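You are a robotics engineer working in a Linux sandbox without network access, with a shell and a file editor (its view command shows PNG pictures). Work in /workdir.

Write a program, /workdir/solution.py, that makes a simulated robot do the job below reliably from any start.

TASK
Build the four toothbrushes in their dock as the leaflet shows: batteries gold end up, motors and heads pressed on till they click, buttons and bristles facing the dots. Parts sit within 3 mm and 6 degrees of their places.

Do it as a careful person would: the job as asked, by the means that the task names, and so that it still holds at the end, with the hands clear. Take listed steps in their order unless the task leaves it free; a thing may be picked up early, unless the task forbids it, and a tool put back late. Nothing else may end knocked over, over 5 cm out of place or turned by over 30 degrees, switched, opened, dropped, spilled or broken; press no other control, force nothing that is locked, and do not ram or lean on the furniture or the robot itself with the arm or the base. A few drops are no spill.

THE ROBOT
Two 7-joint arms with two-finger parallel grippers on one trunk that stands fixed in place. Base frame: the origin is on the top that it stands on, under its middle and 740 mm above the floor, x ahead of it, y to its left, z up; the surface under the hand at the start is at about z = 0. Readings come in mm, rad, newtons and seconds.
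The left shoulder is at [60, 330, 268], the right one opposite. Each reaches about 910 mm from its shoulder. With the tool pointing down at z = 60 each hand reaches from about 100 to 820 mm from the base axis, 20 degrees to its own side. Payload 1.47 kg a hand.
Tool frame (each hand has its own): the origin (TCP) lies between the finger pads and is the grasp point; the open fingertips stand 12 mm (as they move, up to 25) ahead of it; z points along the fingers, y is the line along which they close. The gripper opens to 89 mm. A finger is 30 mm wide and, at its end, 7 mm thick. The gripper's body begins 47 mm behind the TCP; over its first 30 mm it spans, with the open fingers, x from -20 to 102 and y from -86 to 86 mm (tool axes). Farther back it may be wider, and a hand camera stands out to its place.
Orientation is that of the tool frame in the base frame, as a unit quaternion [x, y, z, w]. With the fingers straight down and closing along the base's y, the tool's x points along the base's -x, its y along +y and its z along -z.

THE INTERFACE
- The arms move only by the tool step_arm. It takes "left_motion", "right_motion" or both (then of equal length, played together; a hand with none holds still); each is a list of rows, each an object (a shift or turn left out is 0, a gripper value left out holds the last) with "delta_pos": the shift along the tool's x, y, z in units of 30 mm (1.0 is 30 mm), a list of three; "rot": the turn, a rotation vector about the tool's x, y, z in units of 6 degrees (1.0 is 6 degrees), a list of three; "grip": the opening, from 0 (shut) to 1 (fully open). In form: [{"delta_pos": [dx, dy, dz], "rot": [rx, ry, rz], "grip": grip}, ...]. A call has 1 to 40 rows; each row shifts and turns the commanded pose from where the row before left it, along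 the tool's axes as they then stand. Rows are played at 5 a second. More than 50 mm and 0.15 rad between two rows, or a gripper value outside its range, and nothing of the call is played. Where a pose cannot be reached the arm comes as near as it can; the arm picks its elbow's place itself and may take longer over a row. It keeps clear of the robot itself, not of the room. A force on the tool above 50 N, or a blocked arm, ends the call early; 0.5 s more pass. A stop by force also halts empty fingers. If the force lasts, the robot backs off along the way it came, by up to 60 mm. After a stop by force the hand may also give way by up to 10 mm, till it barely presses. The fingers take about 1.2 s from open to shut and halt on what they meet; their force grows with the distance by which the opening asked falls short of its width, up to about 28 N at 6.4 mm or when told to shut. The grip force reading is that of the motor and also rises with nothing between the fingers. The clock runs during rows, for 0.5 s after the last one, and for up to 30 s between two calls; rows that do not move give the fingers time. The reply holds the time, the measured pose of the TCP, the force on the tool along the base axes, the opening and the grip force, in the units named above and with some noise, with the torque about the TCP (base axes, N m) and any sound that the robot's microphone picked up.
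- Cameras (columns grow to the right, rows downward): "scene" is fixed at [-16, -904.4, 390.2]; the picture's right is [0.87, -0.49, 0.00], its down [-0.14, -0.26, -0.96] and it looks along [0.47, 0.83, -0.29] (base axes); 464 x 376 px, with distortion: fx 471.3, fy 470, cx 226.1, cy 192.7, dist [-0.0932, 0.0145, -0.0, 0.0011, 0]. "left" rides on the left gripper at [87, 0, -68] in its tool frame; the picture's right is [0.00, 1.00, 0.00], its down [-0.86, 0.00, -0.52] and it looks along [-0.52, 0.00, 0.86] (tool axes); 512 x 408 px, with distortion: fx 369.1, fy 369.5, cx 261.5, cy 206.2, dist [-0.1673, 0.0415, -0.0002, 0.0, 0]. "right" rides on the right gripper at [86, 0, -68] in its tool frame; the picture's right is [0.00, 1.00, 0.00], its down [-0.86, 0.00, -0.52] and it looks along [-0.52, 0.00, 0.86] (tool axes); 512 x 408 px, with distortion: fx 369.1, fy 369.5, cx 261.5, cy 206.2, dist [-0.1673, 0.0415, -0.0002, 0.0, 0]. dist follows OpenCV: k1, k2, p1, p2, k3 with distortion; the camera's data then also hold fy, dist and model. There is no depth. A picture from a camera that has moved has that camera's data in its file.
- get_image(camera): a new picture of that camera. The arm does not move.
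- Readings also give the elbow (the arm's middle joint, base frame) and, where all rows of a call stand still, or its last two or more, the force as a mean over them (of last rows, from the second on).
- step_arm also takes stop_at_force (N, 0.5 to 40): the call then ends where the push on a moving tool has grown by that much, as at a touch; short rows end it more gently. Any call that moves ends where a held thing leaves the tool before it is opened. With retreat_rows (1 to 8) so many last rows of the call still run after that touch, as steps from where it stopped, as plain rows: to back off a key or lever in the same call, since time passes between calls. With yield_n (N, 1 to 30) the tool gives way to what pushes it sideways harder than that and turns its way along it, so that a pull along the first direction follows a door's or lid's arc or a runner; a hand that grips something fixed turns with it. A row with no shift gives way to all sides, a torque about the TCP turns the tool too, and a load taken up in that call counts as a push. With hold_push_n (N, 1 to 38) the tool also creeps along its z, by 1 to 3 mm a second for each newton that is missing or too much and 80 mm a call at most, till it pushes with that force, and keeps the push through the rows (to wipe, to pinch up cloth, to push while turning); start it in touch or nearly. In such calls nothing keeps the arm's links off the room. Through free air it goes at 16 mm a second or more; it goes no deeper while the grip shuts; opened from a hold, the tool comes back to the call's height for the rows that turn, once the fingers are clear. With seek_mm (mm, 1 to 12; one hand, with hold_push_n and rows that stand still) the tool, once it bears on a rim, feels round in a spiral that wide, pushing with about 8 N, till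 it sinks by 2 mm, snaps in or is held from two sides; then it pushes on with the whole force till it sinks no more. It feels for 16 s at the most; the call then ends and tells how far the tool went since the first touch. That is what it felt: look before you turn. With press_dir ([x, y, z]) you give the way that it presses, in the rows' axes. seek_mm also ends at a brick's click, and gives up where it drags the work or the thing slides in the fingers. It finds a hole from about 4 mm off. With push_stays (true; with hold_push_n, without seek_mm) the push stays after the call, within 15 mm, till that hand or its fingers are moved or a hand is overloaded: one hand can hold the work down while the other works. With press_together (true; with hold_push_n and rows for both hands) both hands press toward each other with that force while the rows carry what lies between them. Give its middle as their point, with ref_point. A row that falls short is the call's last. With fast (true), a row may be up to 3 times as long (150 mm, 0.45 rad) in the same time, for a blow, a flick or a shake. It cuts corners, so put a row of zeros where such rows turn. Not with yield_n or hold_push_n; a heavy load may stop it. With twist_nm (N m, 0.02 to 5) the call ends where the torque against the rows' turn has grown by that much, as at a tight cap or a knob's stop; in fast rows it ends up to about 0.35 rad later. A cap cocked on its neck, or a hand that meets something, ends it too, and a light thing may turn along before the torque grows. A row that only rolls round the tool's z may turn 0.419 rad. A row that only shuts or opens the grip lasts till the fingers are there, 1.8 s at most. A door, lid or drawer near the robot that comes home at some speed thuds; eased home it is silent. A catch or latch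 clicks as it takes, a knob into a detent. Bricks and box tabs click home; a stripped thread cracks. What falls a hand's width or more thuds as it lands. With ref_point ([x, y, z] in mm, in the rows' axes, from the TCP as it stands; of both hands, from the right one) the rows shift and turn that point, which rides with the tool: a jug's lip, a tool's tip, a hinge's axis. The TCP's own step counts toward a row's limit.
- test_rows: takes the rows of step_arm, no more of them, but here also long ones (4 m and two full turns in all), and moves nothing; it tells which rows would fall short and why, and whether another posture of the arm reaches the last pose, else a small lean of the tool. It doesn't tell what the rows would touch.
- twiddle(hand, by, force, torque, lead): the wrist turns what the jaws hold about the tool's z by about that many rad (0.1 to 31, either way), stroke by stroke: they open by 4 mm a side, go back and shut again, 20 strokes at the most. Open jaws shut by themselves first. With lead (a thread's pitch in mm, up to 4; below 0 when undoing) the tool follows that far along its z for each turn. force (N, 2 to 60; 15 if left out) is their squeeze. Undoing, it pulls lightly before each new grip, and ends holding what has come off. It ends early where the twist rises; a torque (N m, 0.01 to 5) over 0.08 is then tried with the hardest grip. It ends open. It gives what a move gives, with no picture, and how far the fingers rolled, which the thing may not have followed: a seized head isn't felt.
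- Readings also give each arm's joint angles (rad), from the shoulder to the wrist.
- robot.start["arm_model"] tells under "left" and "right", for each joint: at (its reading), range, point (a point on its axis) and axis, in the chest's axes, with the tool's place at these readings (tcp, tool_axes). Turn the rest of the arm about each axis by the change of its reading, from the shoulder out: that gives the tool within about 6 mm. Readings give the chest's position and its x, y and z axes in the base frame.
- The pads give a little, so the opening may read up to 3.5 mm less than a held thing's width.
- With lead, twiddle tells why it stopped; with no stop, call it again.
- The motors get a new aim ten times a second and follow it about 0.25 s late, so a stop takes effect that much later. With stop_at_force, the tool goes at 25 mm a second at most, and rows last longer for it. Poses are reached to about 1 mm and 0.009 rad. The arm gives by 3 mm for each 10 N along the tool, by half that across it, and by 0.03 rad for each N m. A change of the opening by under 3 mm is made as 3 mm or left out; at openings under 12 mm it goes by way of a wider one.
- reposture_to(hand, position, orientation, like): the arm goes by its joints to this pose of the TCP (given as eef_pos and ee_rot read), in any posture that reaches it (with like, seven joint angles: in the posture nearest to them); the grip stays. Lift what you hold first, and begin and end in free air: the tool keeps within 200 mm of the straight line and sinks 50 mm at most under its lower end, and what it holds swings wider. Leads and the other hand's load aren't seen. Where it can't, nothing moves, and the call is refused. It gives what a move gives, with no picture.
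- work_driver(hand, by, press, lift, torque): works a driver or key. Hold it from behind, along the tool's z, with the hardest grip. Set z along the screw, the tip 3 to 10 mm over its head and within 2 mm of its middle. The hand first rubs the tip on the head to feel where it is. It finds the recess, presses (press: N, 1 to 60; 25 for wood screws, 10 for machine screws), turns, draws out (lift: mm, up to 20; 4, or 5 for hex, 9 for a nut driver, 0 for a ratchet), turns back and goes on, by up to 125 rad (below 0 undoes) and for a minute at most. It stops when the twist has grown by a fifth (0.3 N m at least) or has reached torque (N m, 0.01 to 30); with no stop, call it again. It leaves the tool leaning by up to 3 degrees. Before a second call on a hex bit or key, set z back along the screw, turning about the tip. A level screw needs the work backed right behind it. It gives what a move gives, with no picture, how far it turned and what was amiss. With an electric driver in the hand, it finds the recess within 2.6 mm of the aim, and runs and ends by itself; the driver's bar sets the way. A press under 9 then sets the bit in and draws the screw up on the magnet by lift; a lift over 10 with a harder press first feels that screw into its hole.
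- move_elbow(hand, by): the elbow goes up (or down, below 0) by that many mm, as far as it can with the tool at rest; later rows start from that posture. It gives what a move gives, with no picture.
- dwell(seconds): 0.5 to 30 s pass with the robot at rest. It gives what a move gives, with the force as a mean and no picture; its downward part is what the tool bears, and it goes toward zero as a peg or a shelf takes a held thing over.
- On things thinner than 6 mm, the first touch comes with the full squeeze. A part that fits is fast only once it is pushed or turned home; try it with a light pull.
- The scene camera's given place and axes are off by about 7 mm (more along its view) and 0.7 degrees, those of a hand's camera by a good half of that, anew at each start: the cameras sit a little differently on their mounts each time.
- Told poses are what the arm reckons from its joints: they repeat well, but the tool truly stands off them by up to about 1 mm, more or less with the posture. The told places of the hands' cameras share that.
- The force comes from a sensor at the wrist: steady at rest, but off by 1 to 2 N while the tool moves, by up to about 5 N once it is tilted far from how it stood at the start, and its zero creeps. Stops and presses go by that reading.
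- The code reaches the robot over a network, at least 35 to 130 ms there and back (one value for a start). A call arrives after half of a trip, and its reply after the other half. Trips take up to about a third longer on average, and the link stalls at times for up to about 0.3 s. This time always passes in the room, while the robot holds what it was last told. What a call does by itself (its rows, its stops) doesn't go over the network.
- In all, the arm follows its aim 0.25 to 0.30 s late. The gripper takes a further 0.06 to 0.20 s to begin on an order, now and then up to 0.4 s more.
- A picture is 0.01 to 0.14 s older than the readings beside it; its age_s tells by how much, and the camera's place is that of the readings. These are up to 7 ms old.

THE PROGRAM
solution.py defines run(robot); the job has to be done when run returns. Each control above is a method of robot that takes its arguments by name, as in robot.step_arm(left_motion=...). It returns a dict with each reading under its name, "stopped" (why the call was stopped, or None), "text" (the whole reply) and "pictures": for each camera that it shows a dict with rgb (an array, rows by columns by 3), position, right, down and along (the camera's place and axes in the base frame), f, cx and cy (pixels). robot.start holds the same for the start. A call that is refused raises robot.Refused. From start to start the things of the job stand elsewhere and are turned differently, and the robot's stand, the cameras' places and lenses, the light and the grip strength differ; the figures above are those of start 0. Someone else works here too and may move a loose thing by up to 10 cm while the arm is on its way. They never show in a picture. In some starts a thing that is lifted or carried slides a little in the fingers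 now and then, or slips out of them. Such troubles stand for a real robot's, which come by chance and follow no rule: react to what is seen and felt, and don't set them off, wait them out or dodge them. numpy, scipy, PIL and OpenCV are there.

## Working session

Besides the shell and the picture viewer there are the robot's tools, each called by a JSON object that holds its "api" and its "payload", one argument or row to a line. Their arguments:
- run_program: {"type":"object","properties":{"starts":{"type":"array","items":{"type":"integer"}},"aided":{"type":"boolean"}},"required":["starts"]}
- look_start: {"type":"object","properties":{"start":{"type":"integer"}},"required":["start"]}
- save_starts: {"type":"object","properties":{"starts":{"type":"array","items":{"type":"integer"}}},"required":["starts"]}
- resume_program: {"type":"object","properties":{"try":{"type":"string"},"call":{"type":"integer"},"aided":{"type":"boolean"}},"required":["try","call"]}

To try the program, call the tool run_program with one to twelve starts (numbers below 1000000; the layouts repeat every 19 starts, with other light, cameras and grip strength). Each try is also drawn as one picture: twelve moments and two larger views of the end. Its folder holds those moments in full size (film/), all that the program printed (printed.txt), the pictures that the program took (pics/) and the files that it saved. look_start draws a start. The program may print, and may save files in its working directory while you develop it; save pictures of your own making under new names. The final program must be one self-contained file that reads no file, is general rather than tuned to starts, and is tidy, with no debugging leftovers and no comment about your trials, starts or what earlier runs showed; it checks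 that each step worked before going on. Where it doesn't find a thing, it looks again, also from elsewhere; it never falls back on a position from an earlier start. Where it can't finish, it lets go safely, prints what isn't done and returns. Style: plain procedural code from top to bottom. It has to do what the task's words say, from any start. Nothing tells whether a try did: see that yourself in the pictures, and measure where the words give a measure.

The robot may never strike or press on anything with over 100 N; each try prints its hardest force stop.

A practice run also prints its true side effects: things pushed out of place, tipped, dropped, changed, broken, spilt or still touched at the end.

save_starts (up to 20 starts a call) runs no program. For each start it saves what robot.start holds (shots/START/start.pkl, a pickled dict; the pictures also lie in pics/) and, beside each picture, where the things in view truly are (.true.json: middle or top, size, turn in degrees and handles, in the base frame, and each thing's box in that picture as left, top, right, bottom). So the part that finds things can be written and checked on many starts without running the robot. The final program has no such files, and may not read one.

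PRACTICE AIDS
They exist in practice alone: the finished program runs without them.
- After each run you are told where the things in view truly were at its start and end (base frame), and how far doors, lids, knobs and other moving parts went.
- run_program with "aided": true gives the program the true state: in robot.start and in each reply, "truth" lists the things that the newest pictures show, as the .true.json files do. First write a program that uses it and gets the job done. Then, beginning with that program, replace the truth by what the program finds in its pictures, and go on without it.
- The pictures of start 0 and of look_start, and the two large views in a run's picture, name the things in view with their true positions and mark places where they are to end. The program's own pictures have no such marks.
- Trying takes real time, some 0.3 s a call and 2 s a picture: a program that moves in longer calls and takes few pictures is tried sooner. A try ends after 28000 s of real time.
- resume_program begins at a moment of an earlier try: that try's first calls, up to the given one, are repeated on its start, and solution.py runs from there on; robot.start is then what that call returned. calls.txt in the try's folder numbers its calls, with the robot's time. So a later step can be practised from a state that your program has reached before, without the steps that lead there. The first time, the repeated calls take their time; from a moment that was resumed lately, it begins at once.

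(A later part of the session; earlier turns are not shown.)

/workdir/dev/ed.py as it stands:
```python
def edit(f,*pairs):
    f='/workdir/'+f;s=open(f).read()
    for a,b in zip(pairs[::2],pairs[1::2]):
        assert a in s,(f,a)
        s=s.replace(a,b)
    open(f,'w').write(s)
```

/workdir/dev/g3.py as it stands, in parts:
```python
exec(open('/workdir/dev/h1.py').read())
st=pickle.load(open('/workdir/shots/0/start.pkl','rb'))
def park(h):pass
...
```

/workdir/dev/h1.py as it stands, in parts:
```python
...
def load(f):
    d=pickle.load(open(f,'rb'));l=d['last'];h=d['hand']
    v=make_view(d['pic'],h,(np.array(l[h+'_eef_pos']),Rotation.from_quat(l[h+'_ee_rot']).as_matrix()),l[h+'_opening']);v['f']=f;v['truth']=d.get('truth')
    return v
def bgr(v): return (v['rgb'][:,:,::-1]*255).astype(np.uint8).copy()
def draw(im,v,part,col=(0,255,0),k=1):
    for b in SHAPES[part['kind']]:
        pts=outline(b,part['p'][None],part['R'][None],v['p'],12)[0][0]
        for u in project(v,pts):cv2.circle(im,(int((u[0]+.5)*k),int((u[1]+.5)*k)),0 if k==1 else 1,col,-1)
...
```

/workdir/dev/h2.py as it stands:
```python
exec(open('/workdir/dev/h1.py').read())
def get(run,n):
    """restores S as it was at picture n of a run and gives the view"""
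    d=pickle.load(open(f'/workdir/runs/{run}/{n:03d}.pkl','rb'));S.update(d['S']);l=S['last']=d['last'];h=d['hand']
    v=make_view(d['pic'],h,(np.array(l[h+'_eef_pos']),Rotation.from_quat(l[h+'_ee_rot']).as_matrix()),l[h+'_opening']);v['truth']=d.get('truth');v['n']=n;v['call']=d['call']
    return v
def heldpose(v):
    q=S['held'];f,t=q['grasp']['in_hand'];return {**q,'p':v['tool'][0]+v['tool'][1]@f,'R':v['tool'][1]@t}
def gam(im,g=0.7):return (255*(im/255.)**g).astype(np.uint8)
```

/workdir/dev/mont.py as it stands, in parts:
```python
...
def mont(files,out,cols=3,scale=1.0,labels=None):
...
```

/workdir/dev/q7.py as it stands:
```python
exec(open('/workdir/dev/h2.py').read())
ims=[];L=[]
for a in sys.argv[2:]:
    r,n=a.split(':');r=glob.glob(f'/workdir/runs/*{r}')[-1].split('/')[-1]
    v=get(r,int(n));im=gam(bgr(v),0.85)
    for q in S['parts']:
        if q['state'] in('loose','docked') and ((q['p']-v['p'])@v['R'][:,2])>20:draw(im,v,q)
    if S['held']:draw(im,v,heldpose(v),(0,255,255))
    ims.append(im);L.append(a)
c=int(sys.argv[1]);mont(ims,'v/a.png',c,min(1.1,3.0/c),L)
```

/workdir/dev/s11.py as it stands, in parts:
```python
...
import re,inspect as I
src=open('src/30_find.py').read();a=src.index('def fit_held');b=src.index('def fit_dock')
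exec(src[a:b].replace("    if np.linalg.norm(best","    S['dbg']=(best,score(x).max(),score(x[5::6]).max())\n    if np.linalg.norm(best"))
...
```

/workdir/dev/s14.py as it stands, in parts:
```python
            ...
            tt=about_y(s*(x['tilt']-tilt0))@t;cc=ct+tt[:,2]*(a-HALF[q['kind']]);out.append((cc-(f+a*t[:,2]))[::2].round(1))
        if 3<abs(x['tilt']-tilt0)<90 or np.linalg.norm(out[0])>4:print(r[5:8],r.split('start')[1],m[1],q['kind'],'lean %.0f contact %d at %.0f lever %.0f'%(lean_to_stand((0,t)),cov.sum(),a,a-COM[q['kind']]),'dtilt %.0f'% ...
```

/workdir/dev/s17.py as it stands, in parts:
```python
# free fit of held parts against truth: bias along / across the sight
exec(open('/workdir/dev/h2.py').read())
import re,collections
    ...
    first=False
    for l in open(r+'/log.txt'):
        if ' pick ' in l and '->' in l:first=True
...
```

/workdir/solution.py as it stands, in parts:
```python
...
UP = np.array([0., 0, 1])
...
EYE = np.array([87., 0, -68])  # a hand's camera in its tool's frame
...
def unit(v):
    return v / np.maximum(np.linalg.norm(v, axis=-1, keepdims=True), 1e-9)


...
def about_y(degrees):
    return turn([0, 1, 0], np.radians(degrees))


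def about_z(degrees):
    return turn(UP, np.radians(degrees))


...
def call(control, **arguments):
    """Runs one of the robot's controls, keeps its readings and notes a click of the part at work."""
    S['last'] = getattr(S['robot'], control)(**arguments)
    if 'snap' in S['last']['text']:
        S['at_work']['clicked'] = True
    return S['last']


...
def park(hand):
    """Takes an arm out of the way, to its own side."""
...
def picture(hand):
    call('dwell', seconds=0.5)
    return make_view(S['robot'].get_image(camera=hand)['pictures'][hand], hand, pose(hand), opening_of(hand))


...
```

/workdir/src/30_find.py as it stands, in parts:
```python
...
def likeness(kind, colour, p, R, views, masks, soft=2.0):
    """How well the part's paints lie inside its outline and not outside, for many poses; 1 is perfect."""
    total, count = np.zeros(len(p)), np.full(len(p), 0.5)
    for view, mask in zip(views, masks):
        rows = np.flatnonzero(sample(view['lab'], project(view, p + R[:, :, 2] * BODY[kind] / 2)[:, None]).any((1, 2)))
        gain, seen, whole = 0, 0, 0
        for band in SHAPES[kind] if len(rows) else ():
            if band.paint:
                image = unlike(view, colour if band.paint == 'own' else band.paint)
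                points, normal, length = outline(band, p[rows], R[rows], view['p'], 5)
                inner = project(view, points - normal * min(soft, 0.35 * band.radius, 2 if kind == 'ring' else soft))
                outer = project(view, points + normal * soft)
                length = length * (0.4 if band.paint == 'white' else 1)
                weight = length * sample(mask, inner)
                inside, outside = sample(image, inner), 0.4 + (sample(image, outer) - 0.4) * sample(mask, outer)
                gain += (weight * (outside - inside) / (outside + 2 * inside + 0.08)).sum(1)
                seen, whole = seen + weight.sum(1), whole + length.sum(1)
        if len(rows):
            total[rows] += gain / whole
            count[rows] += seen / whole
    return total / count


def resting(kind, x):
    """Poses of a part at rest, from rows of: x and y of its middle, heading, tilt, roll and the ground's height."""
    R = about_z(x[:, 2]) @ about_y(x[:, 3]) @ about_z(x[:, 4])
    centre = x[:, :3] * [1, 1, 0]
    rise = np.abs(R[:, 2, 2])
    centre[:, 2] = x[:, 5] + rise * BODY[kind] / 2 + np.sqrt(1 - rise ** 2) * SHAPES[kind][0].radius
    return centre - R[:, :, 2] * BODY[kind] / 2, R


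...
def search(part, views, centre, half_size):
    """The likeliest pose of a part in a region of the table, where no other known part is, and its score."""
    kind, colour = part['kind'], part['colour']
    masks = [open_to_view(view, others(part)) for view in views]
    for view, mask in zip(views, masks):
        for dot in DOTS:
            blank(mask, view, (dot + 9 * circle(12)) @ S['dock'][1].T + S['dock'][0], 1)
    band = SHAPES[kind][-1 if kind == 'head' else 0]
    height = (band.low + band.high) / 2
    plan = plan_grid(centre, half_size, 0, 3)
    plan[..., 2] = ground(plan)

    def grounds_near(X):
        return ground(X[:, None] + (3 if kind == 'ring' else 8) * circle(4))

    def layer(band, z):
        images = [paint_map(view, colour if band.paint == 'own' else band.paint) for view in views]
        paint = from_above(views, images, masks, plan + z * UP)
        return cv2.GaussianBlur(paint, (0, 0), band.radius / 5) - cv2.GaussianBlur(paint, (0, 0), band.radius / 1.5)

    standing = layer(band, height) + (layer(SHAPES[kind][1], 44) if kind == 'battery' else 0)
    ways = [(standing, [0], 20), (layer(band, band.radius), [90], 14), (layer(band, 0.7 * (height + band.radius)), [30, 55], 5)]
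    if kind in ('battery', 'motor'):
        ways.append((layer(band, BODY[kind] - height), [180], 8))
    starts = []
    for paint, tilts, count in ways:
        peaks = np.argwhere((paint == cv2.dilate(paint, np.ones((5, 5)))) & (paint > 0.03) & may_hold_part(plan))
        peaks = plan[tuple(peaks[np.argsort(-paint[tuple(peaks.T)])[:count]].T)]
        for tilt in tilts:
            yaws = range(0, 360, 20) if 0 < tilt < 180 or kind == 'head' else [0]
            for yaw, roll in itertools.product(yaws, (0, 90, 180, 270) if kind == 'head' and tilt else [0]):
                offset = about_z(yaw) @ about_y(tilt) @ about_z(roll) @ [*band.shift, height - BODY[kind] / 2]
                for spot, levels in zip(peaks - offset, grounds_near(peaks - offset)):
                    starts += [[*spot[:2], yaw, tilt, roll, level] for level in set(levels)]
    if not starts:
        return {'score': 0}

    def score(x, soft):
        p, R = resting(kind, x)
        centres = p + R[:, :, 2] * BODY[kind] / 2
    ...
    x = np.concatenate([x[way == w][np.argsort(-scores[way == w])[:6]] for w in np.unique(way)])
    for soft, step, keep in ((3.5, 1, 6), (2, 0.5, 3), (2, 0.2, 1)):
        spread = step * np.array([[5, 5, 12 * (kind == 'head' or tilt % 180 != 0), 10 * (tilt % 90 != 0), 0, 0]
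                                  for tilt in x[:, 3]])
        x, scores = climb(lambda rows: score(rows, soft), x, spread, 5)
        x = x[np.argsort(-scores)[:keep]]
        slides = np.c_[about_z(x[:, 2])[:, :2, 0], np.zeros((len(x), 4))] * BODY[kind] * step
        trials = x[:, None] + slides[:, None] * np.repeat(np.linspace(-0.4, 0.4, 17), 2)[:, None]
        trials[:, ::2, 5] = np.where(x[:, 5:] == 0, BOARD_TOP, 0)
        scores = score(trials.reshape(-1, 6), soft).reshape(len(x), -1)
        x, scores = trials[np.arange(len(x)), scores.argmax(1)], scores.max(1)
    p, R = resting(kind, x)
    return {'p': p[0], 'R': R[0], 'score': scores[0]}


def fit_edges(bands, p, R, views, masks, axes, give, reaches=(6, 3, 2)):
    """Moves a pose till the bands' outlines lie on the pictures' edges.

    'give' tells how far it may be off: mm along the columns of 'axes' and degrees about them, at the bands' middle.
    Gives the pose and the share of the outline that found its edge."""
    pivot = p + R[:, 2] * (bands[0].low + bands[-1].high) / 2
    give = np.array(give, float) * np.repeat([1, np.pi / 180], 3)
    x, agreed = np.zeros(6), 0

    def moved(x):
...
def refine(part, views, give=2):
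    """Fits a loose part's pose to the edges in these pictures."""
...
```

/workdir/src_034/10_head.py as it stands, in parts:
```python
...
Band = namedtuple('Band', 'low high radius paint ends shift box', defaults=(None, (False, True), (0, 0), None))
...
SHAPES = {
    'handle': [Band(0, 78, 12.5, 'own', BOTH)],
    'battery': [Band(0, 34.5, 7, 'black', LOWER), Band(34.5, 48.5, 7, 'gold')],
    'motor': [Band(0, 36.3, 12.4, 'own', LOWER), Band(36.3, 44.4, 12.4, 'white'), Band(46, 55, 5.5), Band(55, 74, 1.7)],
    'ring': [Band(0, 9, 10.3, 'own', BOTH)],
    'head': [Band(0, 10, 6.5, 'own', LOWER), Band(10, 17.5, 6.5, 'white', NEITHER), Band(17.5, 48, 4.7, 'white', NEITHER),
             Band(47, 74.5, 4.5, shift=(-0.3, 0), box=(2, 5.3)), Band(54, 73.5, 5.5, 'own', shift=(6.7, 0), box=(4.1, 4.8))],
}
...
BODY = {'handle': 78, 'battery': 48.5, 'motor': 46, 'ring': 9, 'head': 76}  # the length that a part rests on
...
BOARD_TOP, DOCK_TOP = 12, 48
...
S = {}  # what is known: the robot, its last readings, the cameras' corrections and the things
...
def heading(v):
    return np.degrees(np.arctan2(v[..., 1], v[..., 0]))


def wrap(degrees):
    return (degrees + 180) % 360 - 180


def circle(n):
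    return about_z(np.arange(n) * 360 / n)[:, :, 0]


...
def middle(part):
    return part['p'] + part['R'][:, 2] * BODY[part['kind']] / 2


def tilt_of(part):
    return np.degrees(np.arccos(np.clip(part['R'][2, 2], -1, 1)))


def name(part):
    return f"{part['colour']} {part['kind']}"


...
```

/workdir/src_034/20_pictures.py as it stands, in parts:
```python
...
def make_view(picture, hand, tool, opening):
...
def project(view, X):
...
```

View /workdir/v/a.png

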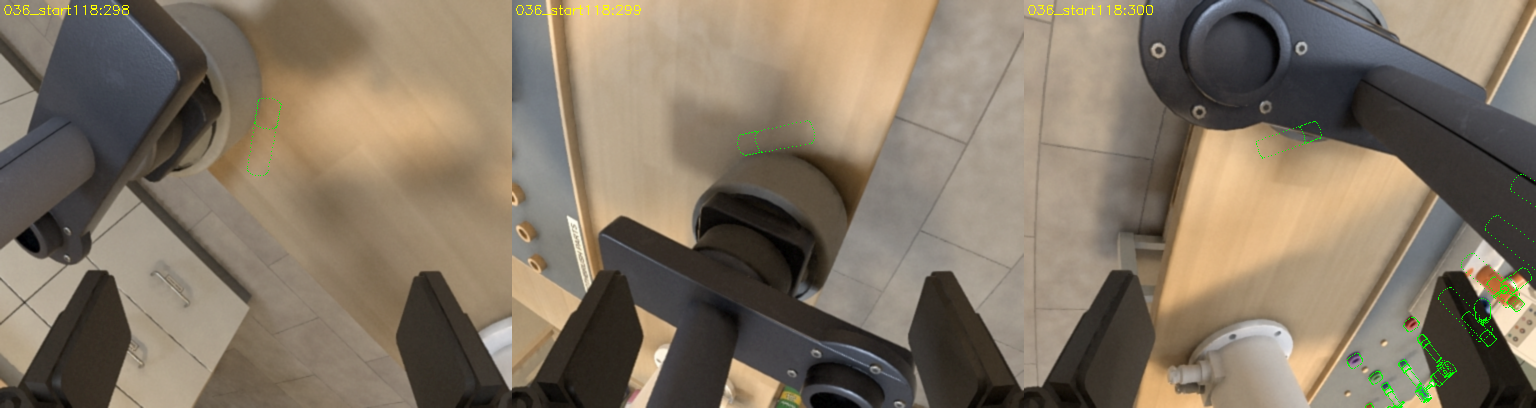

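```bash
cd /workdir; export OMP_NUM_THREADS=1; cat > /tmp/t.py <<'E'
exec(open('/workdir/dev/h2.py').read())
import json
ims=[]
def mark(im,v,k=1):
    for z in range(100,700,50):
        for x,c in ((0,(0,0,255)),(-50,(0,255,0)),(50,(255,0,0)),(-100,(0,255,255))):
            X=np.array([x,0,z],float)
            if (X-v['p'])@v['R'][:,2]>10:
                u=project(v,X)*k;cv2.circle(im,(int(u[0]),int(u[1])),3,c,-1)
                if x==0:cv2.putText(im,str(z),(int(u[0])+4,int(u[1])),0,0.4,c)
st=pickle.load(open('shots/0/start.pkl','rb'));P=st['pictures']['scene'];S['mount']={'s':np.zeros(6)}
v=make_view(P,'s',None,0);im=cv2.resize(gam(bgr(v)),(512,415));mark(im,v,512/464);ims.append(im[:408])
for n in (298,299,300):
    v=get('036_start118',n);im=gam(bgr(v));mark(im,v);ims.append(im)
mont(ims,'v/a.png',2,1.2,list('abcd'))
E
python3 /tmp/t.py
```

```text
(no output)
```

View /workdir/v/a.png

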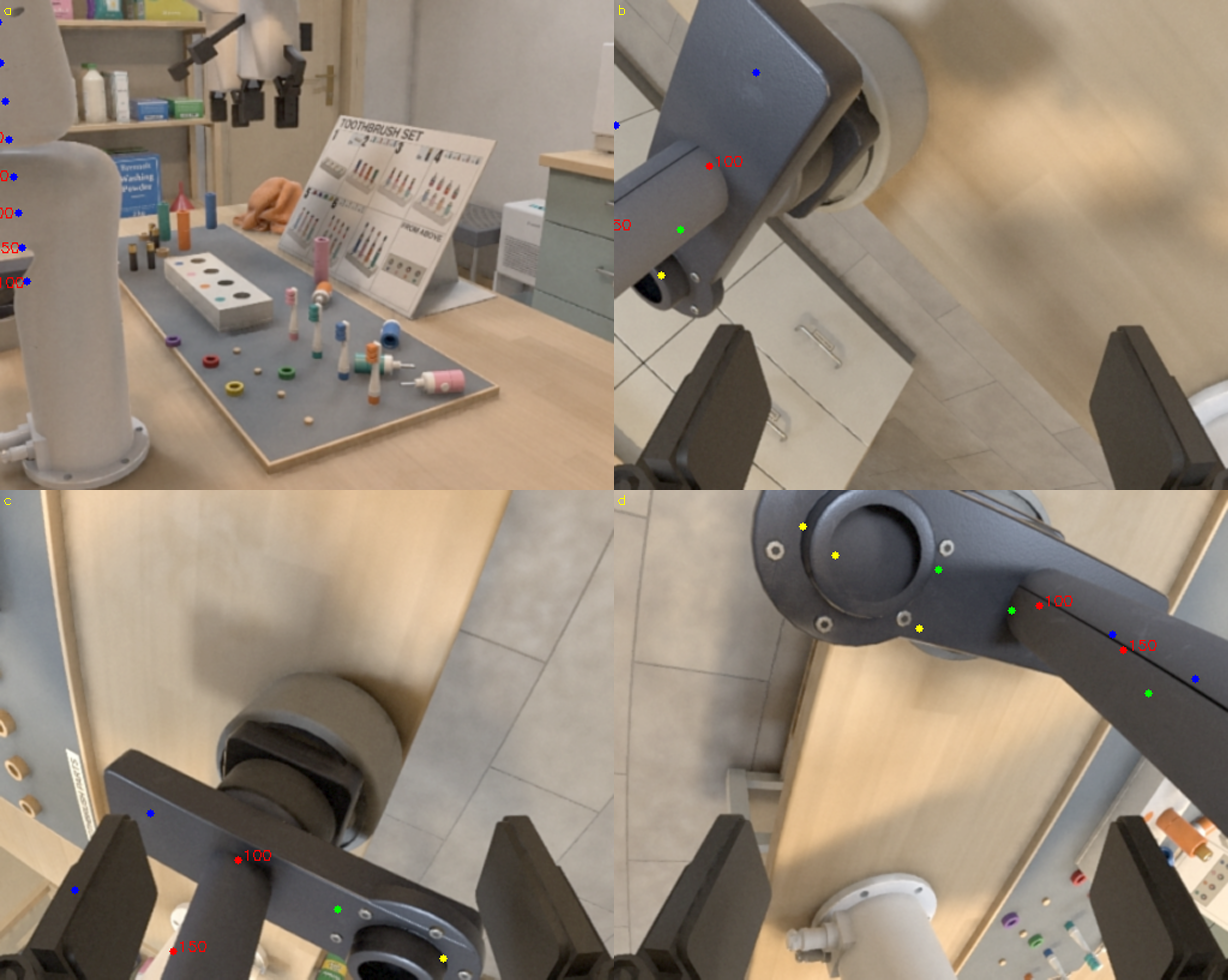

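```bash
cd /workdir; cat src/*.py dev/trace.py > solution.py; cat >> solution.py <<'E'
def get_bearings():
    park('left')
    for p,yaw,pitch in (((520,-40,330),-70,0),((450,60,300),-110,0),((500,-200,330),-60,0)):
      for eye,tg in (((560,-60,300),(0,0,480)),((380,180,300),(0,0,500)),((520,-100,400),(0,0,620))):
        eye,tg=np.array(eye,float),np.array(tg,float)
        along=unit(tg-eye);ok=False
        for roll in (0,180,90,-90,45,-45,135,-135):
            across=unit(np.cross(along,UP));R=np.stack([np.cross(across,along),across,along],1)@about_z(roll)@about_y(31);pp=eye-R@EYE
            try:call('reposture_to',hand='right',position=pp.tolist(),orientation=Rotation.from_matrix(R).as_quat().tolist());ok=True;break
            except S['robot'].Refused:pass
        if ok:picture('right')
      break
    raise SystemExit
E
python3 -m py_compile solution.py
```

```text
(no output)
```

{"api": "run_program", "payload": {
  "starts": [0],
  "aided": true
}}

```text
start 0: the program ran to its end; ended at 3 s after 3 calls; force stops 0; side effects: none; picture: runs/037_start0/film.png
truly, at the start (base frame, mm): blue brush handle middle [473.0, 361.0, 51.0], turned 11.0 degrees; toothbrush battery middle [276.0, 158.0, 37.0], turned -45.0 degrees; yellow name ring middle [234.0, -310.0, 17.0], turned 172.0 degrees; pink brush handle middle [509.0, -49.0, 51.0], turned 148.0 degrees; toothbrush battery middle [313.0, 249.0, 37.0], turned -119.0 degrees; green name ring middle [305.0, -305.0, 17.0], turned 94.0 degrees; orange brush handle middle [368.0, 240.0, 51.0], turned 146.0 degrees; toothbrush battery middle [317.0, 284.0, 37.0], turned -90.0 degrees; purple name ring middle [211.0, -157.0, 17.0], turned 160.0 degrees; teal brush handle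 middle [353.0, 321.0, 51.0], turned -176.0 degrees; toothbrush battery middle [245.0, 164.0, 37.0], turned 81.0 degrees; red name ring middle [235.0, -234.0, 17.0], turned 25.0 degrees; blue brush motor middle [483.0, -279.0, 25.0], turned 50.0 degrees; blue brush head middle [360.0, -344.0, 50.0], turned -90.0 degrees; pink brush motor middle [434.0, -418.0, 25.0], turned 159.0 degrees; pink brush head middle [360.0, -220.0, 50.0], turned -90.0 degrees
truly, at the end (base frame, mm): blue brush handle middle [473.0, 361.0, 51.0], turned 11.0 degrees; toothbrush battery middle [276.0, 158.0, 37.0], turned -45.0 degrees; yellow name ring middle [234.0, -310.0, 17.0], turned 172.0 degrees; pink brush handle middle [509.0, -49.0, 51.0], turned 148.0 degrees; toothbrush battery middle [313.0, 249.0, 37.0], turned -119.0 degrees; green name ring middle [305.0, -305.0, 17.0], turned 94.0 degrees; orange brush handle middle [368.0, 240.0, 51.0], turned 146.0 degrees; toothbrush battery middle [317.0, 284.0, 37.0], turned -90.0 degrees; purple name ring middle [211.0, -157.0, 17.0], turned 160.0 degrees; teal brush handle middle [353.0, 321.0, 51.0], turned -176.0 degrees; toothbrush battery middle [245.0, 164.0, 37.0], turned 81.0 degrees; red name ring middle [235.0, -234.0, 17.0], turned 25.0 degrees; blue brush motor middle [483.0, -279.0, 25.0], turned 50.0 degrees; blue brush head middle [360.0, -344.0, 50.0], turned -90.0 degrees; pink brush motor middle [434.0, -418.0, 25.0], turned 159.0 degrees; pink brush head middle [360.0, -220.0, 50.0], turned -90.0 degrees
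CRASH 0],*([np.round(x,2).tolist() for x in(joint_angles(k['hand']),k['like'],pose(k['hand'])[0],k['position'])] if n=='reposture_to' else []));raise
                                                                                                                                 ~^^^^^^^^
KeyError: 'like'
```

```bash
cd /workdir; sed -i "s/k\['like'\]/k.get('like',0)/" solution.py dev/trace.py; python3 -m py_compile solution.py
```

```text
(no output)
```

{"api": "run_program", "payload": {
  "starts": [0],
  "aided": true
}}

```text
start 0: the program ran to its end; ended at 13 s after 17 calls; force stops 0; side effects: none; picture: runs/038_start0/film.png
truly, at the start (base frame, mm): blue brush handle middle [473.0, 361.0, 51.0], turned 11.0 degrees; toothbrush battery middle [276.0, 158.0, 37.0], turned -45.0 degrees; yellow name ring middle [234.0, -310.0, 17.0], turned 172.0 degrees; pink brush handle middle [509.0, -49.0, 51.0], turned 148.0 degrees; toothbrush battery middle [313.0, 249.0, 37.0], turned -119.0 degrees; green name ring middle [305.0, -305.0, 17.0], turned 94.0 degrees; orange brush handle middle [368.0, 240.0, 51.0], turned 146.0 degrees; toothbrush battery middle [317.0, 284.0, 37.0], turned -90.0 degrees; purple name ring middle [211.0, -157.0, 17.0], turned 160.0 degrees; teal brush handle middle [353.0, 321.0, 51.0], turned -176.0 degrees; toothbrush battery middle [245.0, 164.0, 37.0], turned 81.0 degrees; red name ring middle [235.0, -234.0, 17.0], turned 25.0 degrees; blue brush motor middle [483.0, -279.0, 25.0], turned 50.0 degrees; blue brush head middle [360.0, -344.0, 50.0], turned -90.0 degrees; pink brush motor middle [434.0, -418.0, 25.0], turned 159.0 degrees; pink brush head middle [360.0, -220.0, 50.0], turned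 -90.0 degrees
truly, at the end (base frame, mm): blue brush handle middle [473.0, 361.0, 51.0], turned 11.0 degrees; toothbrush battery middle [276.0, 158.0, 37.0], turned -45.0 degrees; yellow name ring middle [234.0, -310.0, 17.0], turned 172.0 degrees; pink brush handle middle [509.0, -49.0, 51.0], turned 148.0 degrees; toothbrush battery middle [313.0, 249.0, 37.0], turned -119.0 degrees; green name ring middle [305.0, -305.0, 17.0], turned 94.0 degrees; orange brush handle middle [368.0, 240.0, 51.0], turned 146.0 degrees; toothbrush battery middle [317.0, 284.0, 37.0], turned -90.0 degrees; purple name ring middle [211.0, -157.0, 17.0], turned 160.0 degrees; teal brush handle middle [353.0, 321.0, 51.0], turned -176.0 degrees; toothbrush battery middle [245.0, 164.0, 37.0], turned 81.0 degrees; red name ring middle [235.0, -234.0, 17.0], turned 25.0 degrees; blue brush motor middle [483.0, -279.0, 25.0], turned 50.0 degrees; blue brush head middle [360.0, -344.0, 50.0], turned -90.0 degrees; pink brush motor middle [434.0, -418.0, 25.0], turned 159.0 degrees; pink brush head middle [360.0, -220.0, 50.0], turned -90.0 degrees
```

```bash
cd /workdir; ls runs/038_start0/*.pkl; cat > /tmp/t.py <<'E'
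exec(open('/workdir/dev/h2.py').read())
ims=[]
def mark(im,v,k=1):
    for z in range(100,900,100):
        for x,c in ((0,(0,0,255)),(-100,(0,255,0)),(100,(255,0,0))):
            X=np.array([x,0,z],float)
            if (X-v['p'])@v['R'][:,2]>10:
                u=project(v,X)*k;cv2.circle(im,(int(u[0]),int(u[1])),2,c,-1)
                if x==0:cv2.putText(im,str(z),(int(u[0])+4,int(u[1])),0,0.4,c)
for n in range(1,1+len(glob.glob('runs/038_start0/*.pkl'))):
    v=get('038_start0',n);im=gam(bgr(v));mark(im,v);ims.append(im);print(v['p'])
mont(ims,'v/a.png',3,1,list('abcd'))
E
python3 /tmp/t.py
```

```text
runs/038_start0/001.pkl
runs/038_start0/002.pkl
runs/038_start0/003.pkl
[559.3 -61.1 299.2]
[380.3 178.5 299.1]
[ 519.8 -100.5  399. ]
```

View /workdir/v/a.png

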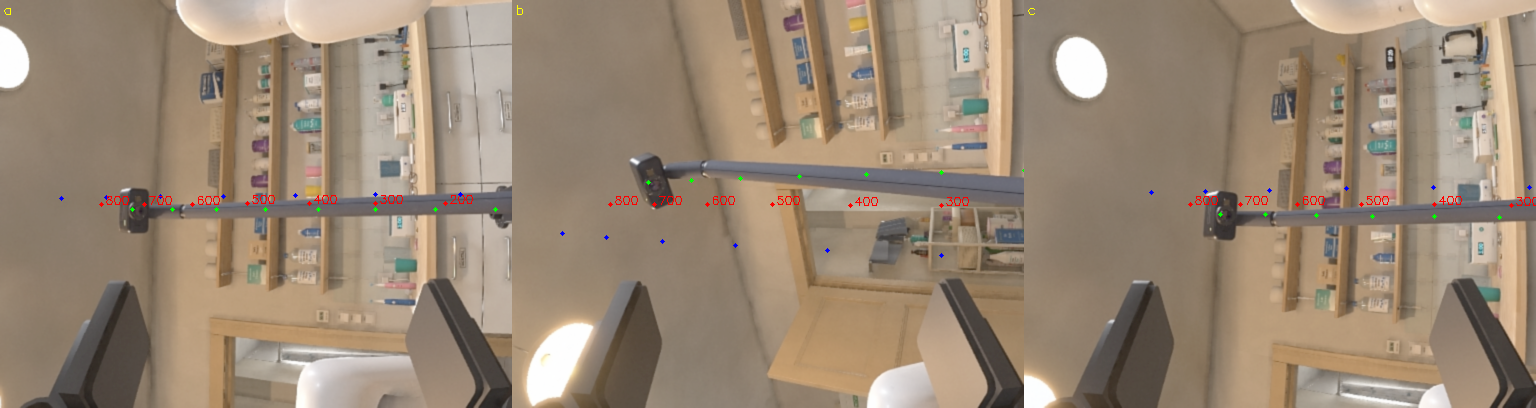

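```bash
cd /workdir; export OMP_NUM_THREADS=1; cat > /tmp/t.py <<'E'
exec(open('/workdir/dev/h2.py').read())
ims=[]
for ns in ((363,364,365),(366,367,368),(382,383,384),(397,398,399)):
    V=[get('036_start117',n) for n in ns];q=[q for q in S['parts'] if name(q)=='pink head'][0];print('belief',middle(q),tilt_of(q),q['score'],S['decoys'])
    S['decoys']=[]
    f=search(q,V,middle(q),(30,30));q.update(f);print(f['score'],middle(q),tilt_of(q),heading(q['R'][:,2]),q['R'][:,0])
    for v in V:
        im=cv2.resize(gam(bgr(v)),None,fx=2,fy=2);draw(im,v,q,k=2);u=(2*project(v,middle(q))).astype(int)
        ims.append(cv2.copyMakeBorder(im,300,300,300,300,0)[u[1]+300-130:u[1]+300+130,u[0]+300-130:u[0]+300+130])
mont(ims,'v/a.png',6,1,['']*12)
E
python3 /tmp/t.py
```

```text
belief [356.73  -0.83  18.5 ] 90.0 0.2058981079055954 []
0.18296675833183496 [395.62  17.    18.5 ] 90.0 -135.89586863840418 [ 0.7  -0.72 -0.  ]
belief [398.8   16.94  18.5 ] 90.0 0.26023461541536375 []
0.23020688834308167 [401.36  18.35  18.5 ] 90.0 51.346068880644225 [ 0.  0. -1.]
belief [360.85  14.45  18.5 ] 90.0 0.20919357106720723 []
0.15761180739600653 [397.   16.8  18.5] 90.0 -135.23301356786862 [ 0.7  -0.71 -0.  ]
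belief [399.19  18.14  18.5 ] 90.0 0.2500086855374647 []
0.16906254356065895 [399.57  14.72  18.5 ] 90.0 -128.2891563099044 [0. 0. 1.]
```

View /workdir/v/a.png

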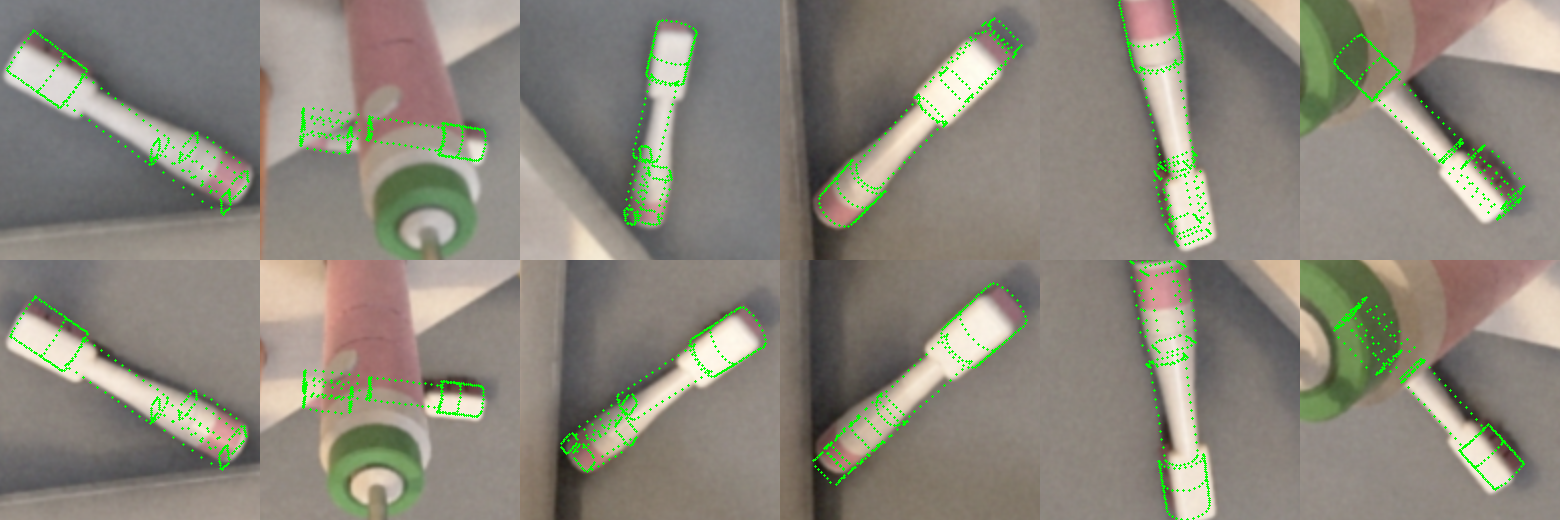

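```bash
cd /workdir; export OMP_NUM_THREADS=1 OPENBLAS_NUM_THREADS=1; cp -r src src_036
cat > dev/s18.py <<'E'
# replays the close looks at heads: s18.py srcdir
import sys
exec(open('/workdir/dev/h2.py').read().replace("open('/workdir/dev/h1.py').read()","open('/workdir/dev/h1.py').read().replace('/src/','/'+sys.argv[1]+'/')"))
import re
st=[];sets=[('036_start117',n,'pink head') for n in(365,368,384,399,415)]
for r in sorted(glob.glob('runs/036*'))+['runs/034_start112','runs/034_start105','runs/021_start58','runs/034_start97']:
    sets+=[(r[5:],int(m[1]),m[2]) for l in open(r+'/log.txt') for m in [re.match(r'\[\d+\|(\d+)\] +refine (\w+ head) \(view,view,view\)',l)] if m]
last=None
for r,n,nm in sets:
    V=[get(r,k) for k in(n-2,n-1,n)];q=[q for q in S['parts'] if name(q)==nm][0];S['decoys']=[]
    T=[t for v in V for t in v['truth'] or [] if t['name']==nm.replace(' ',' brush ')]
    key=(r,nm,tuple(np.round(middle(q),-1)))
    if key==last and n>415:continue
    last=key
    f=search(q,V,middle(q),(30,30));q.update(f);refine(q,V)
    if not T:
        if tilt_of(q)>1:print(r[-3:],n,nm,'%.2f'%q['score'],'tilt %.0f'%tilt_of(q),'x %s'%q['R'][:,0].round(1),'no truth')
        else:st.append((q['score'],0,0))
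        continue
    t=T[-1];e=t['centre']-(q['p']+q['R']@[2,0,38])
    if t['tilt']<5 and tilt_of(q)<1:st.append((q['score'],np.linalg.norm(e),abs(wrap(heading(q['R'][:,0])-t['yaw']+90))));continue
    print(r[-3:],n,nm,'%.2f'%q['score'],'e',e.round(1),'tilt %.0f/%.0f'%(tilt_of(q),t['tilt']),'head %.0f/%.0f'%(heading(q['R'][:,2]),t['yaw']),'xz %.1f'%q['R'][2,0],flush=True)
st=np.array(st);print('standing',len(st),'score min %.2f mean %.2f'%(st[:,0].min(),st[:,0].mean()),'err',st[:,1:].mean(0),st[:,1:].max(0))
E
python3 - <<'E'
exec(open('dev/ed.py').read())
edit('src/10_head.py',"Band(47, 74.5, 4.5, shift=(-0.3, 0), box=(2, 5.3))","Band(47, 74.5, 4.5, 'white', shift=(-0.3, 0), box=(2, 5.3))")
edit('src/30_find.py',
"""                length = length * (0.4 if band.paint == 'white' else 1)
""",
"""                facing = np.sign(band.shift[0]) * (unit(view['p'] - p[rows]) * R[rows, :, 0]).sum(1, keepdims=True)
                length = length * (0.4 if band.paint == 'white' else 1) * np.clip(1.2 + 2 * facing, 0, 1)  # bristles and back hide each other
""",
"""    return centre - R[:, :, 2] * BODY[kind] / 2, R
""",
"""    propped = (kind == 'head') * (x[:, 3] == 90) * 3.8 * R[:, 2, 0]  # a head lies on its bristles or its back
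    return centre - R[:, :, 2] * BODY[kind] / 2, about_z(x[:, 2]) @ about_y(x[:, 3] + propped) @ about_z(x[:, 4])
""",
"""    ways = [(standing, [0], 20), (layer(band, band.radius), [90], 14), (layer(band, 0.7 * (height + band.radius)), [30, 55], 5)]
    if kind in ('battery', 'motor'):
        ways.append((layer(band, BODY[kind] - height), [180], 8))
    starts = []
    for paint, tilts, count in ways:
""",
"""    ways = [(band, standing, [0], 20), (band, layer(band, band.radius), [90], 14),
            (band, layer(band, 0.7 * (height + band.radius)), [30, 55], 5)]
    if kind in ('battery', 'motor'):
        ways.append((band, layer(band, BODY[kind] - height), [180], 8))
    if kind == 'head':
        ways.append((SHAPES[kind][0], ways[1][1], [55, 90], 8))
    starts = []
    for band, paint, tilts, count in ways:
""",
"@ [*band.shift, height - BODY[kind] / 2]","@ [*band.shift, (band.low + band.high - BODY[kind]) / 2]")
E
(python3 dev/s18.py src_036 > /tmp/a.txt 2>&1 & python3 dev/s18.py src > /tmp/b.txt 2>&1; wait); paste <(cut -c1-85 /tmp/a.txt) <(cut -d' ' -f5- /tmp/b.txt) | expand -t 88; tail -1 /tmp/b.txt
```

```text
117 365 pink head 0.18 e [1.5 0.2 0.1] tilt 94/85 head -134/140 xz -0.0                 0.35 e [-0.5 -2.4 -0.2] tilt 84/85 head 50/140 xz -1.0
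117 368 pink head 0.23 e [-1.2 -2.8  0.9] tilt 87/85 head 51/140 xz -1.0                0.37 e [-1.7 -2.7 -0.4] tilt 85/85 head 50/140 xz -1.0
117 384 pink head 0.16 e [-0.2 -0.3 -0.6] tilt 93/85 head -134/140 xz -0.0              0.35 e [-1.2 -2.5 -1.1] tilt 85/85 head 50/140 xz -1.0
117 399 pink head 0.17 e [-0.1 -0.1 -2.8] tilt 93/85 head -129/140 xz 1.0               0.35 e [-1.8 -2.9 -0.6] tilt 85/85 head 50/140 xz -1.0
117 415 pink head 0.15 e [ 1.6  1.3 -0.1] tilt 96/85 head -125/140 xz -0.0              0.35 e [-1.3 -2.4 -0.5] tilt 85/85 head 50/140 xz -1.0
114 320 pink head 0.36 e [-1.8  0.4  0.6] tilt 92/93 head -0/-91 xz 1.0                 0.42 e [-0.5  0.8  1.4] tilt 94/93 head -1/-91 xz 1.0
114 325 pink head 0.39 e [1.  1.3 1.1] tilt 94/93 head -90/-180 xz 1.0                  0.43 e [1.3 1.6 1.8] tilt 94/93 head -91/-180 xz 1.0
114 330 pink head 0.39 e [ 0.8 -1.3  0.9] tilt 94/93 head 90/0 xz 1.0                   0.41 e [ 0.3 -1.7  2. ] tilt 95/93 head 89/0 xz 1.0
114 335 pink head 0.39 e [0.6 2.3 1.2] tilt 92/93 head -90/180 xz 1.0                   0.32 e [0.8 2.8 2.2] tilt 87/93 head -90/180 xz -1.0
114 340 pink head 0.39 e [0.8 1.9 0.6] tilt 93/93 head -90/-180 xz 1.0                  0.43 e [1.2 1.4 1.3] tilt 94/93 head -91/-180 xz 1.0
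114 345 pink head 0.38 e [ 1.1 -1.5  1.6] tilt 94/93 head 90/0 xz 1.0                   0.31 e [ 1.3 -2.4  1.7] tilt 86/93 head 91/0 xz -1.0
114 350 pink head 0.38 e [ 1.2 -1.   0.9] tilt 94/93 head 90/0 xz 1.0                   0.31 e [ 1.1 -2.5  1.5] tilt 86/93 head 90/0 xz -1.0
114 357 pink head 0.35 e [ 2.2 -2.   1.5] tilt 90/93 head 115/20 xz 0.0                 0.31 e [ 2.1 -2.5  1.1] tilt 84/93 head 110/20 xz -1.0
114 365 pink head 0.27 e [-0.5  0.2  0.2] tilt 89/85 head -2/92 xz 0.0                  0.40 e [-0.7  0.4  0.2] tilt 86/85 head 2/92 xz -1.0
112 275 orange head 0.36 tilt 91 x [-1.  -0.2  0. ] no truth                            0.36 tilt 91 x [-1.  -0.2 -0. ] no truth
112 278 orange head 0.36 tilt 91 x [-1.  -0.2 -0. ] no truth                            0.36 tilt 91 x [-1.  -0.2 -0. ] no truth
112 281 orange head 0.36 tilt 92 x [-1.  -0.2 -0. ] no truth                            0.36 tilt 92 x [-1.  -0.2 -0. ] no truth
112 284 orange head 0.36 tilt 92 x [-1.  -0.2 -0. ] no truth                            0.35 tilt 92 x [-1.  -0.2 -0. ] no truth
112 287 orange head 0.36 tilt 91 x [-1.  -0.2 -0. ] no truth                            0.35 tilt 91 x [-1.  -0.2 -0. ] no truth
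112 290 orange head 0.36 tilt 92 x [-1.  -0.2  0. ] no truth                            0.36 tilt 92 x [-1.  -0.2 -0. ] no truth
t58 272 blue head 0.38 e [ 0.7  0.1 -0.8] tilt 46/46 head 161/-38 xz 0.0                0.37 e [ 0.7  0.2 -0.9] tilt 46/46 head 161/-38 xz 0.0
t58 292 blue head 0.36 e [ 0.9 -0.5 -1.6] tilt 47/46 head 169/-35 xz 0.0                0.28 e [1.6 1.1 0.5] tilt 56/46 head 180/-35 xz 0.8
t58 297 blue head 0.42 e [ 1.4  0.1 -1.8] tilt 47/46 head 174/-31 xz 0.0                0.41 e [ 1.4  0.1 -1.7] tilt 47/46 head 174/-31 xz 0.0
t58 302 blue head 0.39 e [ 1.3 -0.5 -0.6] tilt 46/46 head 174/-8 xz 0.0                 0.38 e [ 1.3 -0.5 -0.7] tilt 45/46 head 174/-8 xz -0.0
t58 307 blue head 0.38 e [ 0.9 -0.5 -0.7] tilt 46/46 head 174/-6 xz -0.0                0.37 e [ 0.9 -0.5 -0.7] tilt 46/46 head 174/-6 xz -0.0
standing 37 score min 0.25 mean 0.40 err [0.7  3.92] [ 6.58 82.6 ]                      0.20 mean 0.40 err [0.61 2.29] [ 6.1  62.83]
standing 37 score min 0.20 mean 0.40 err [0.61 2.29] [ 6.1  62.83]
```

```bash
cd /workdir; export OMP_NUM_THREADS=1 OPENBLAS_NUM_THREADS=1
python3 - <<'E'
exec(open('dev/ed.py').read())
edit('src/30_find.py',
"""        trials[:, ::2, 5] = np.where(x[:, 5:] == 0, BOARD_TOP, 0)
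""",
"""        trials[:, ::2, 5] = np.where(x[:, 5:] == 0, BOARD_TOP, 0)
        trials = np.concatenate([trials + [0, 0, 0, 0, roll, 0] for roll in rolls], 1)
""",
"    height = (band.low + band.high) / 2\n    plan =","    height, rolls = (band.low + band.high) / 2, (0, 90, 180, 270) if kind == 'head' else [0]\n    plan =",
"itertools.product(yaws, (0, 90, 180, 270) if kind == 'head' and tilt else [0])","itertools.product(yaws, rolls if tilt else [0])")
edit('dev/s18.py',"+90))));continue","+90))))\n    if t['tilt']<5 and tilt_of(q)<1 and st[-1][0]>.27 and st[-1][1]<2.5 and st[-1][2]<5:continue")
E
python3 dev/s18.py src | grep -v "no truth"
```

```text
117 365 pink head 0.35 e [-0.5 -2.4 -0.2] tilt 84/85 head 50/140 xz -1.0
117 368 pink head 0.37 e [-1.7 -2.7 -0.4] tilt 85/85 head 50/140 xz -1.0
117 384 pink head 0.36 e [-1.2 -2.4 -1.1] tilt 85/85 head 50/140 xz -1.0
117 399 pink head 0.35 e [-1.8 -2.9 -0.6] tilt 85/85 head 50/140 xz -1.0
117 415 pink head 0.35 e [-1.3 -2.4 -0.5] tilt 85/85 head 50/140 xz -1.0
114 320 pink head 0.42 e [-0.5  0.8  1.4] tilt 94/93 head -1/-91 xz 1.0
114 325 pink head 0.43 e [1.3 1.6 1.8] tilt 94/93 head -91/-180 xz 1.0
114 330 pink head 0.41 e [ 0.4 -1.7  2. ] tilt 95/93 head 90/0 xz 1.0
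114 335 pink head 0.43 e [0.9 2.1 2.1] tilt 94/93 head -91/180 xz 1.0
114 340 pink head 0.43 e [1.2 1.4 1.3] tilt 94/93 head -91/-180 xz 1.0
114 345 pink head 0.42 e [ 0.9 -1.6  2.1] tilt 95/93 head 90/0 xz 1.0
114 350 pink head 0.41 e [ 1.  -1.4  1.6] tilt 94/93 head 90/0 xz 1.0
114 357 pink head 0.41 e [ 1.1 -1.8  2.2] tilt 95/93 head 109/20 xz 1.0
114 365 pink head 0.40 e [-0.8  0.4  0.2] tilt 86/85 head 2/92 xz -1.0
115 342 blue head 0.20 e [-0.5  0.9 -0.1] tilt 0/0 head 0/-60 xz 0.0
115 375 blue head 0.25 e [1.5 5.9 0. ] tilt 0/0 head 0/-60 xz 0.0
t58 272 blue head 0.37 e [ 0.7  0.2 -0.9] tilt 46/46 head 161/-38 xz 0.0
t58 292 blue head 0.28 e [1.6 1.1 0.5] tilt 56/46 head 180/-35 xz 0.8
t58 297 blue head 0.41 e [ 1.4  0.1 -1.7] tilt 47/46 head 174/-31 xz 0.0
t58 302 blue head 0.38 e [ 1.3 -0.5 -0.7] tilt 45/46 head 174/-8 xz -0.0
t58 307 blue head 0.37 e [ 0.9 -0.5 -0.7] tilt 46/46 head 174/-6 xz -0.0
standing 37 score min 0.20 mean 0.40 err [0.61 2.3 ] [ 6.1  62.83]
```

```bash
cd /workdir; export OMP_NUM_THREADS=1; grep -E "(refine|pick|let_go|TROUBLE pick.*|is_seated) blue head|close_on" runs/036_start115/log.txt | cut -c1-175 | tail -22 | grep -v "11.50 -> True"; python3 dev/q7.py 3 036_start115:340 036_start115:341 036_start115:342 036_start115:373 036_start115:374 036_start115:375
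```

```text
[1974|316]   close_on right 0 -> True 0.0
[2098|342]   refine blue head (view,view,view) -> None score 0.25 mid [296.1  98.2  86. ] tilt 0 head 130 T[0.2 6.3 0. ] tilt 0 yaw -60.0 OFF
[2102|342]   TROUBLE pick there is no way to grip the blue head
[2281|375]   refine blue head (view,view,view) -> None score 0.27 mid [295.2  99.   86. ] tilt 0 head 146 T[1.5 5.9 0. ] tilt 0 yaw -60.0 OFF
[2292|376]   refine blue head (view) 1 -> None score 0.27 mid [295.7  98.9  86. ] tilt 0 head 146 T[ 1.  6. -0.] tilt 0 yaw -60.0 OFF
[2299|376]   close_on left 11.50 -> False 17.2
[2301|376]   TROUBLE pick the fingers missed the blue head
[2317|379]   refine blue head (view,view,view) -> None score 0.37 mid [295.7 102.6  86.1] tilt 0 head -145 T[-0.1  0.6 -0.1] tilt 0 yaw -56.0
[2330|380]   refine blue head (view) 1 -> None score 0.37 mid [296.5 103.2  86.1] tilt 0 head -145 T[-0.9 -0.1 -0.1] tilt 0 yaw -56.0
[2338|380]  pick blue head -> False left in_hand [19.   0.  62.7] axis [-28.6   0.  -49.6] cost 5.2 R(yaw 35.0 pitch -30.0) op 12.0
[2348|381]   let_go blue head loose -> None [442.  149.2  11.9] tilt 0.3
[2361|384]   refine blue head (view,view,view) -> None score 0.41 mid [441.1 148.1  50.1] tilt 0 head -90 T[ 0.9  0.9 -0.1] tilt 0 yaw 0.0
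[2368|385]   refine blue head (view) 1 -> None score 0.41 mid [441.3 148.9  50.1] tilt 0 head -90 T[ 0.7  0.1 -0.1] tilt 0 yaw 0.0
[2376|385]  pick blue head -> True left in_hand [ 0.   0.  58.9] axis [  0.    0.  -57.3] cost 0.6 R(yaw 89.6 pitch 0.0) op 11.5
[2393|387]  let_go blue head docked -> None [331.9 158.  154.1] tilt 0.5
[2398|388]  is_seated blue head -> True  T[0.3 0.9 0. ] tilt 0 yaw -90.0
[2404|390]  refine blue head (view) -> None score 0.41 mid [329.8 159.  192. ] tilt 0 head 178 T[ 0.2  0.9 -0. ] tilt 0 yaw -90.0
```

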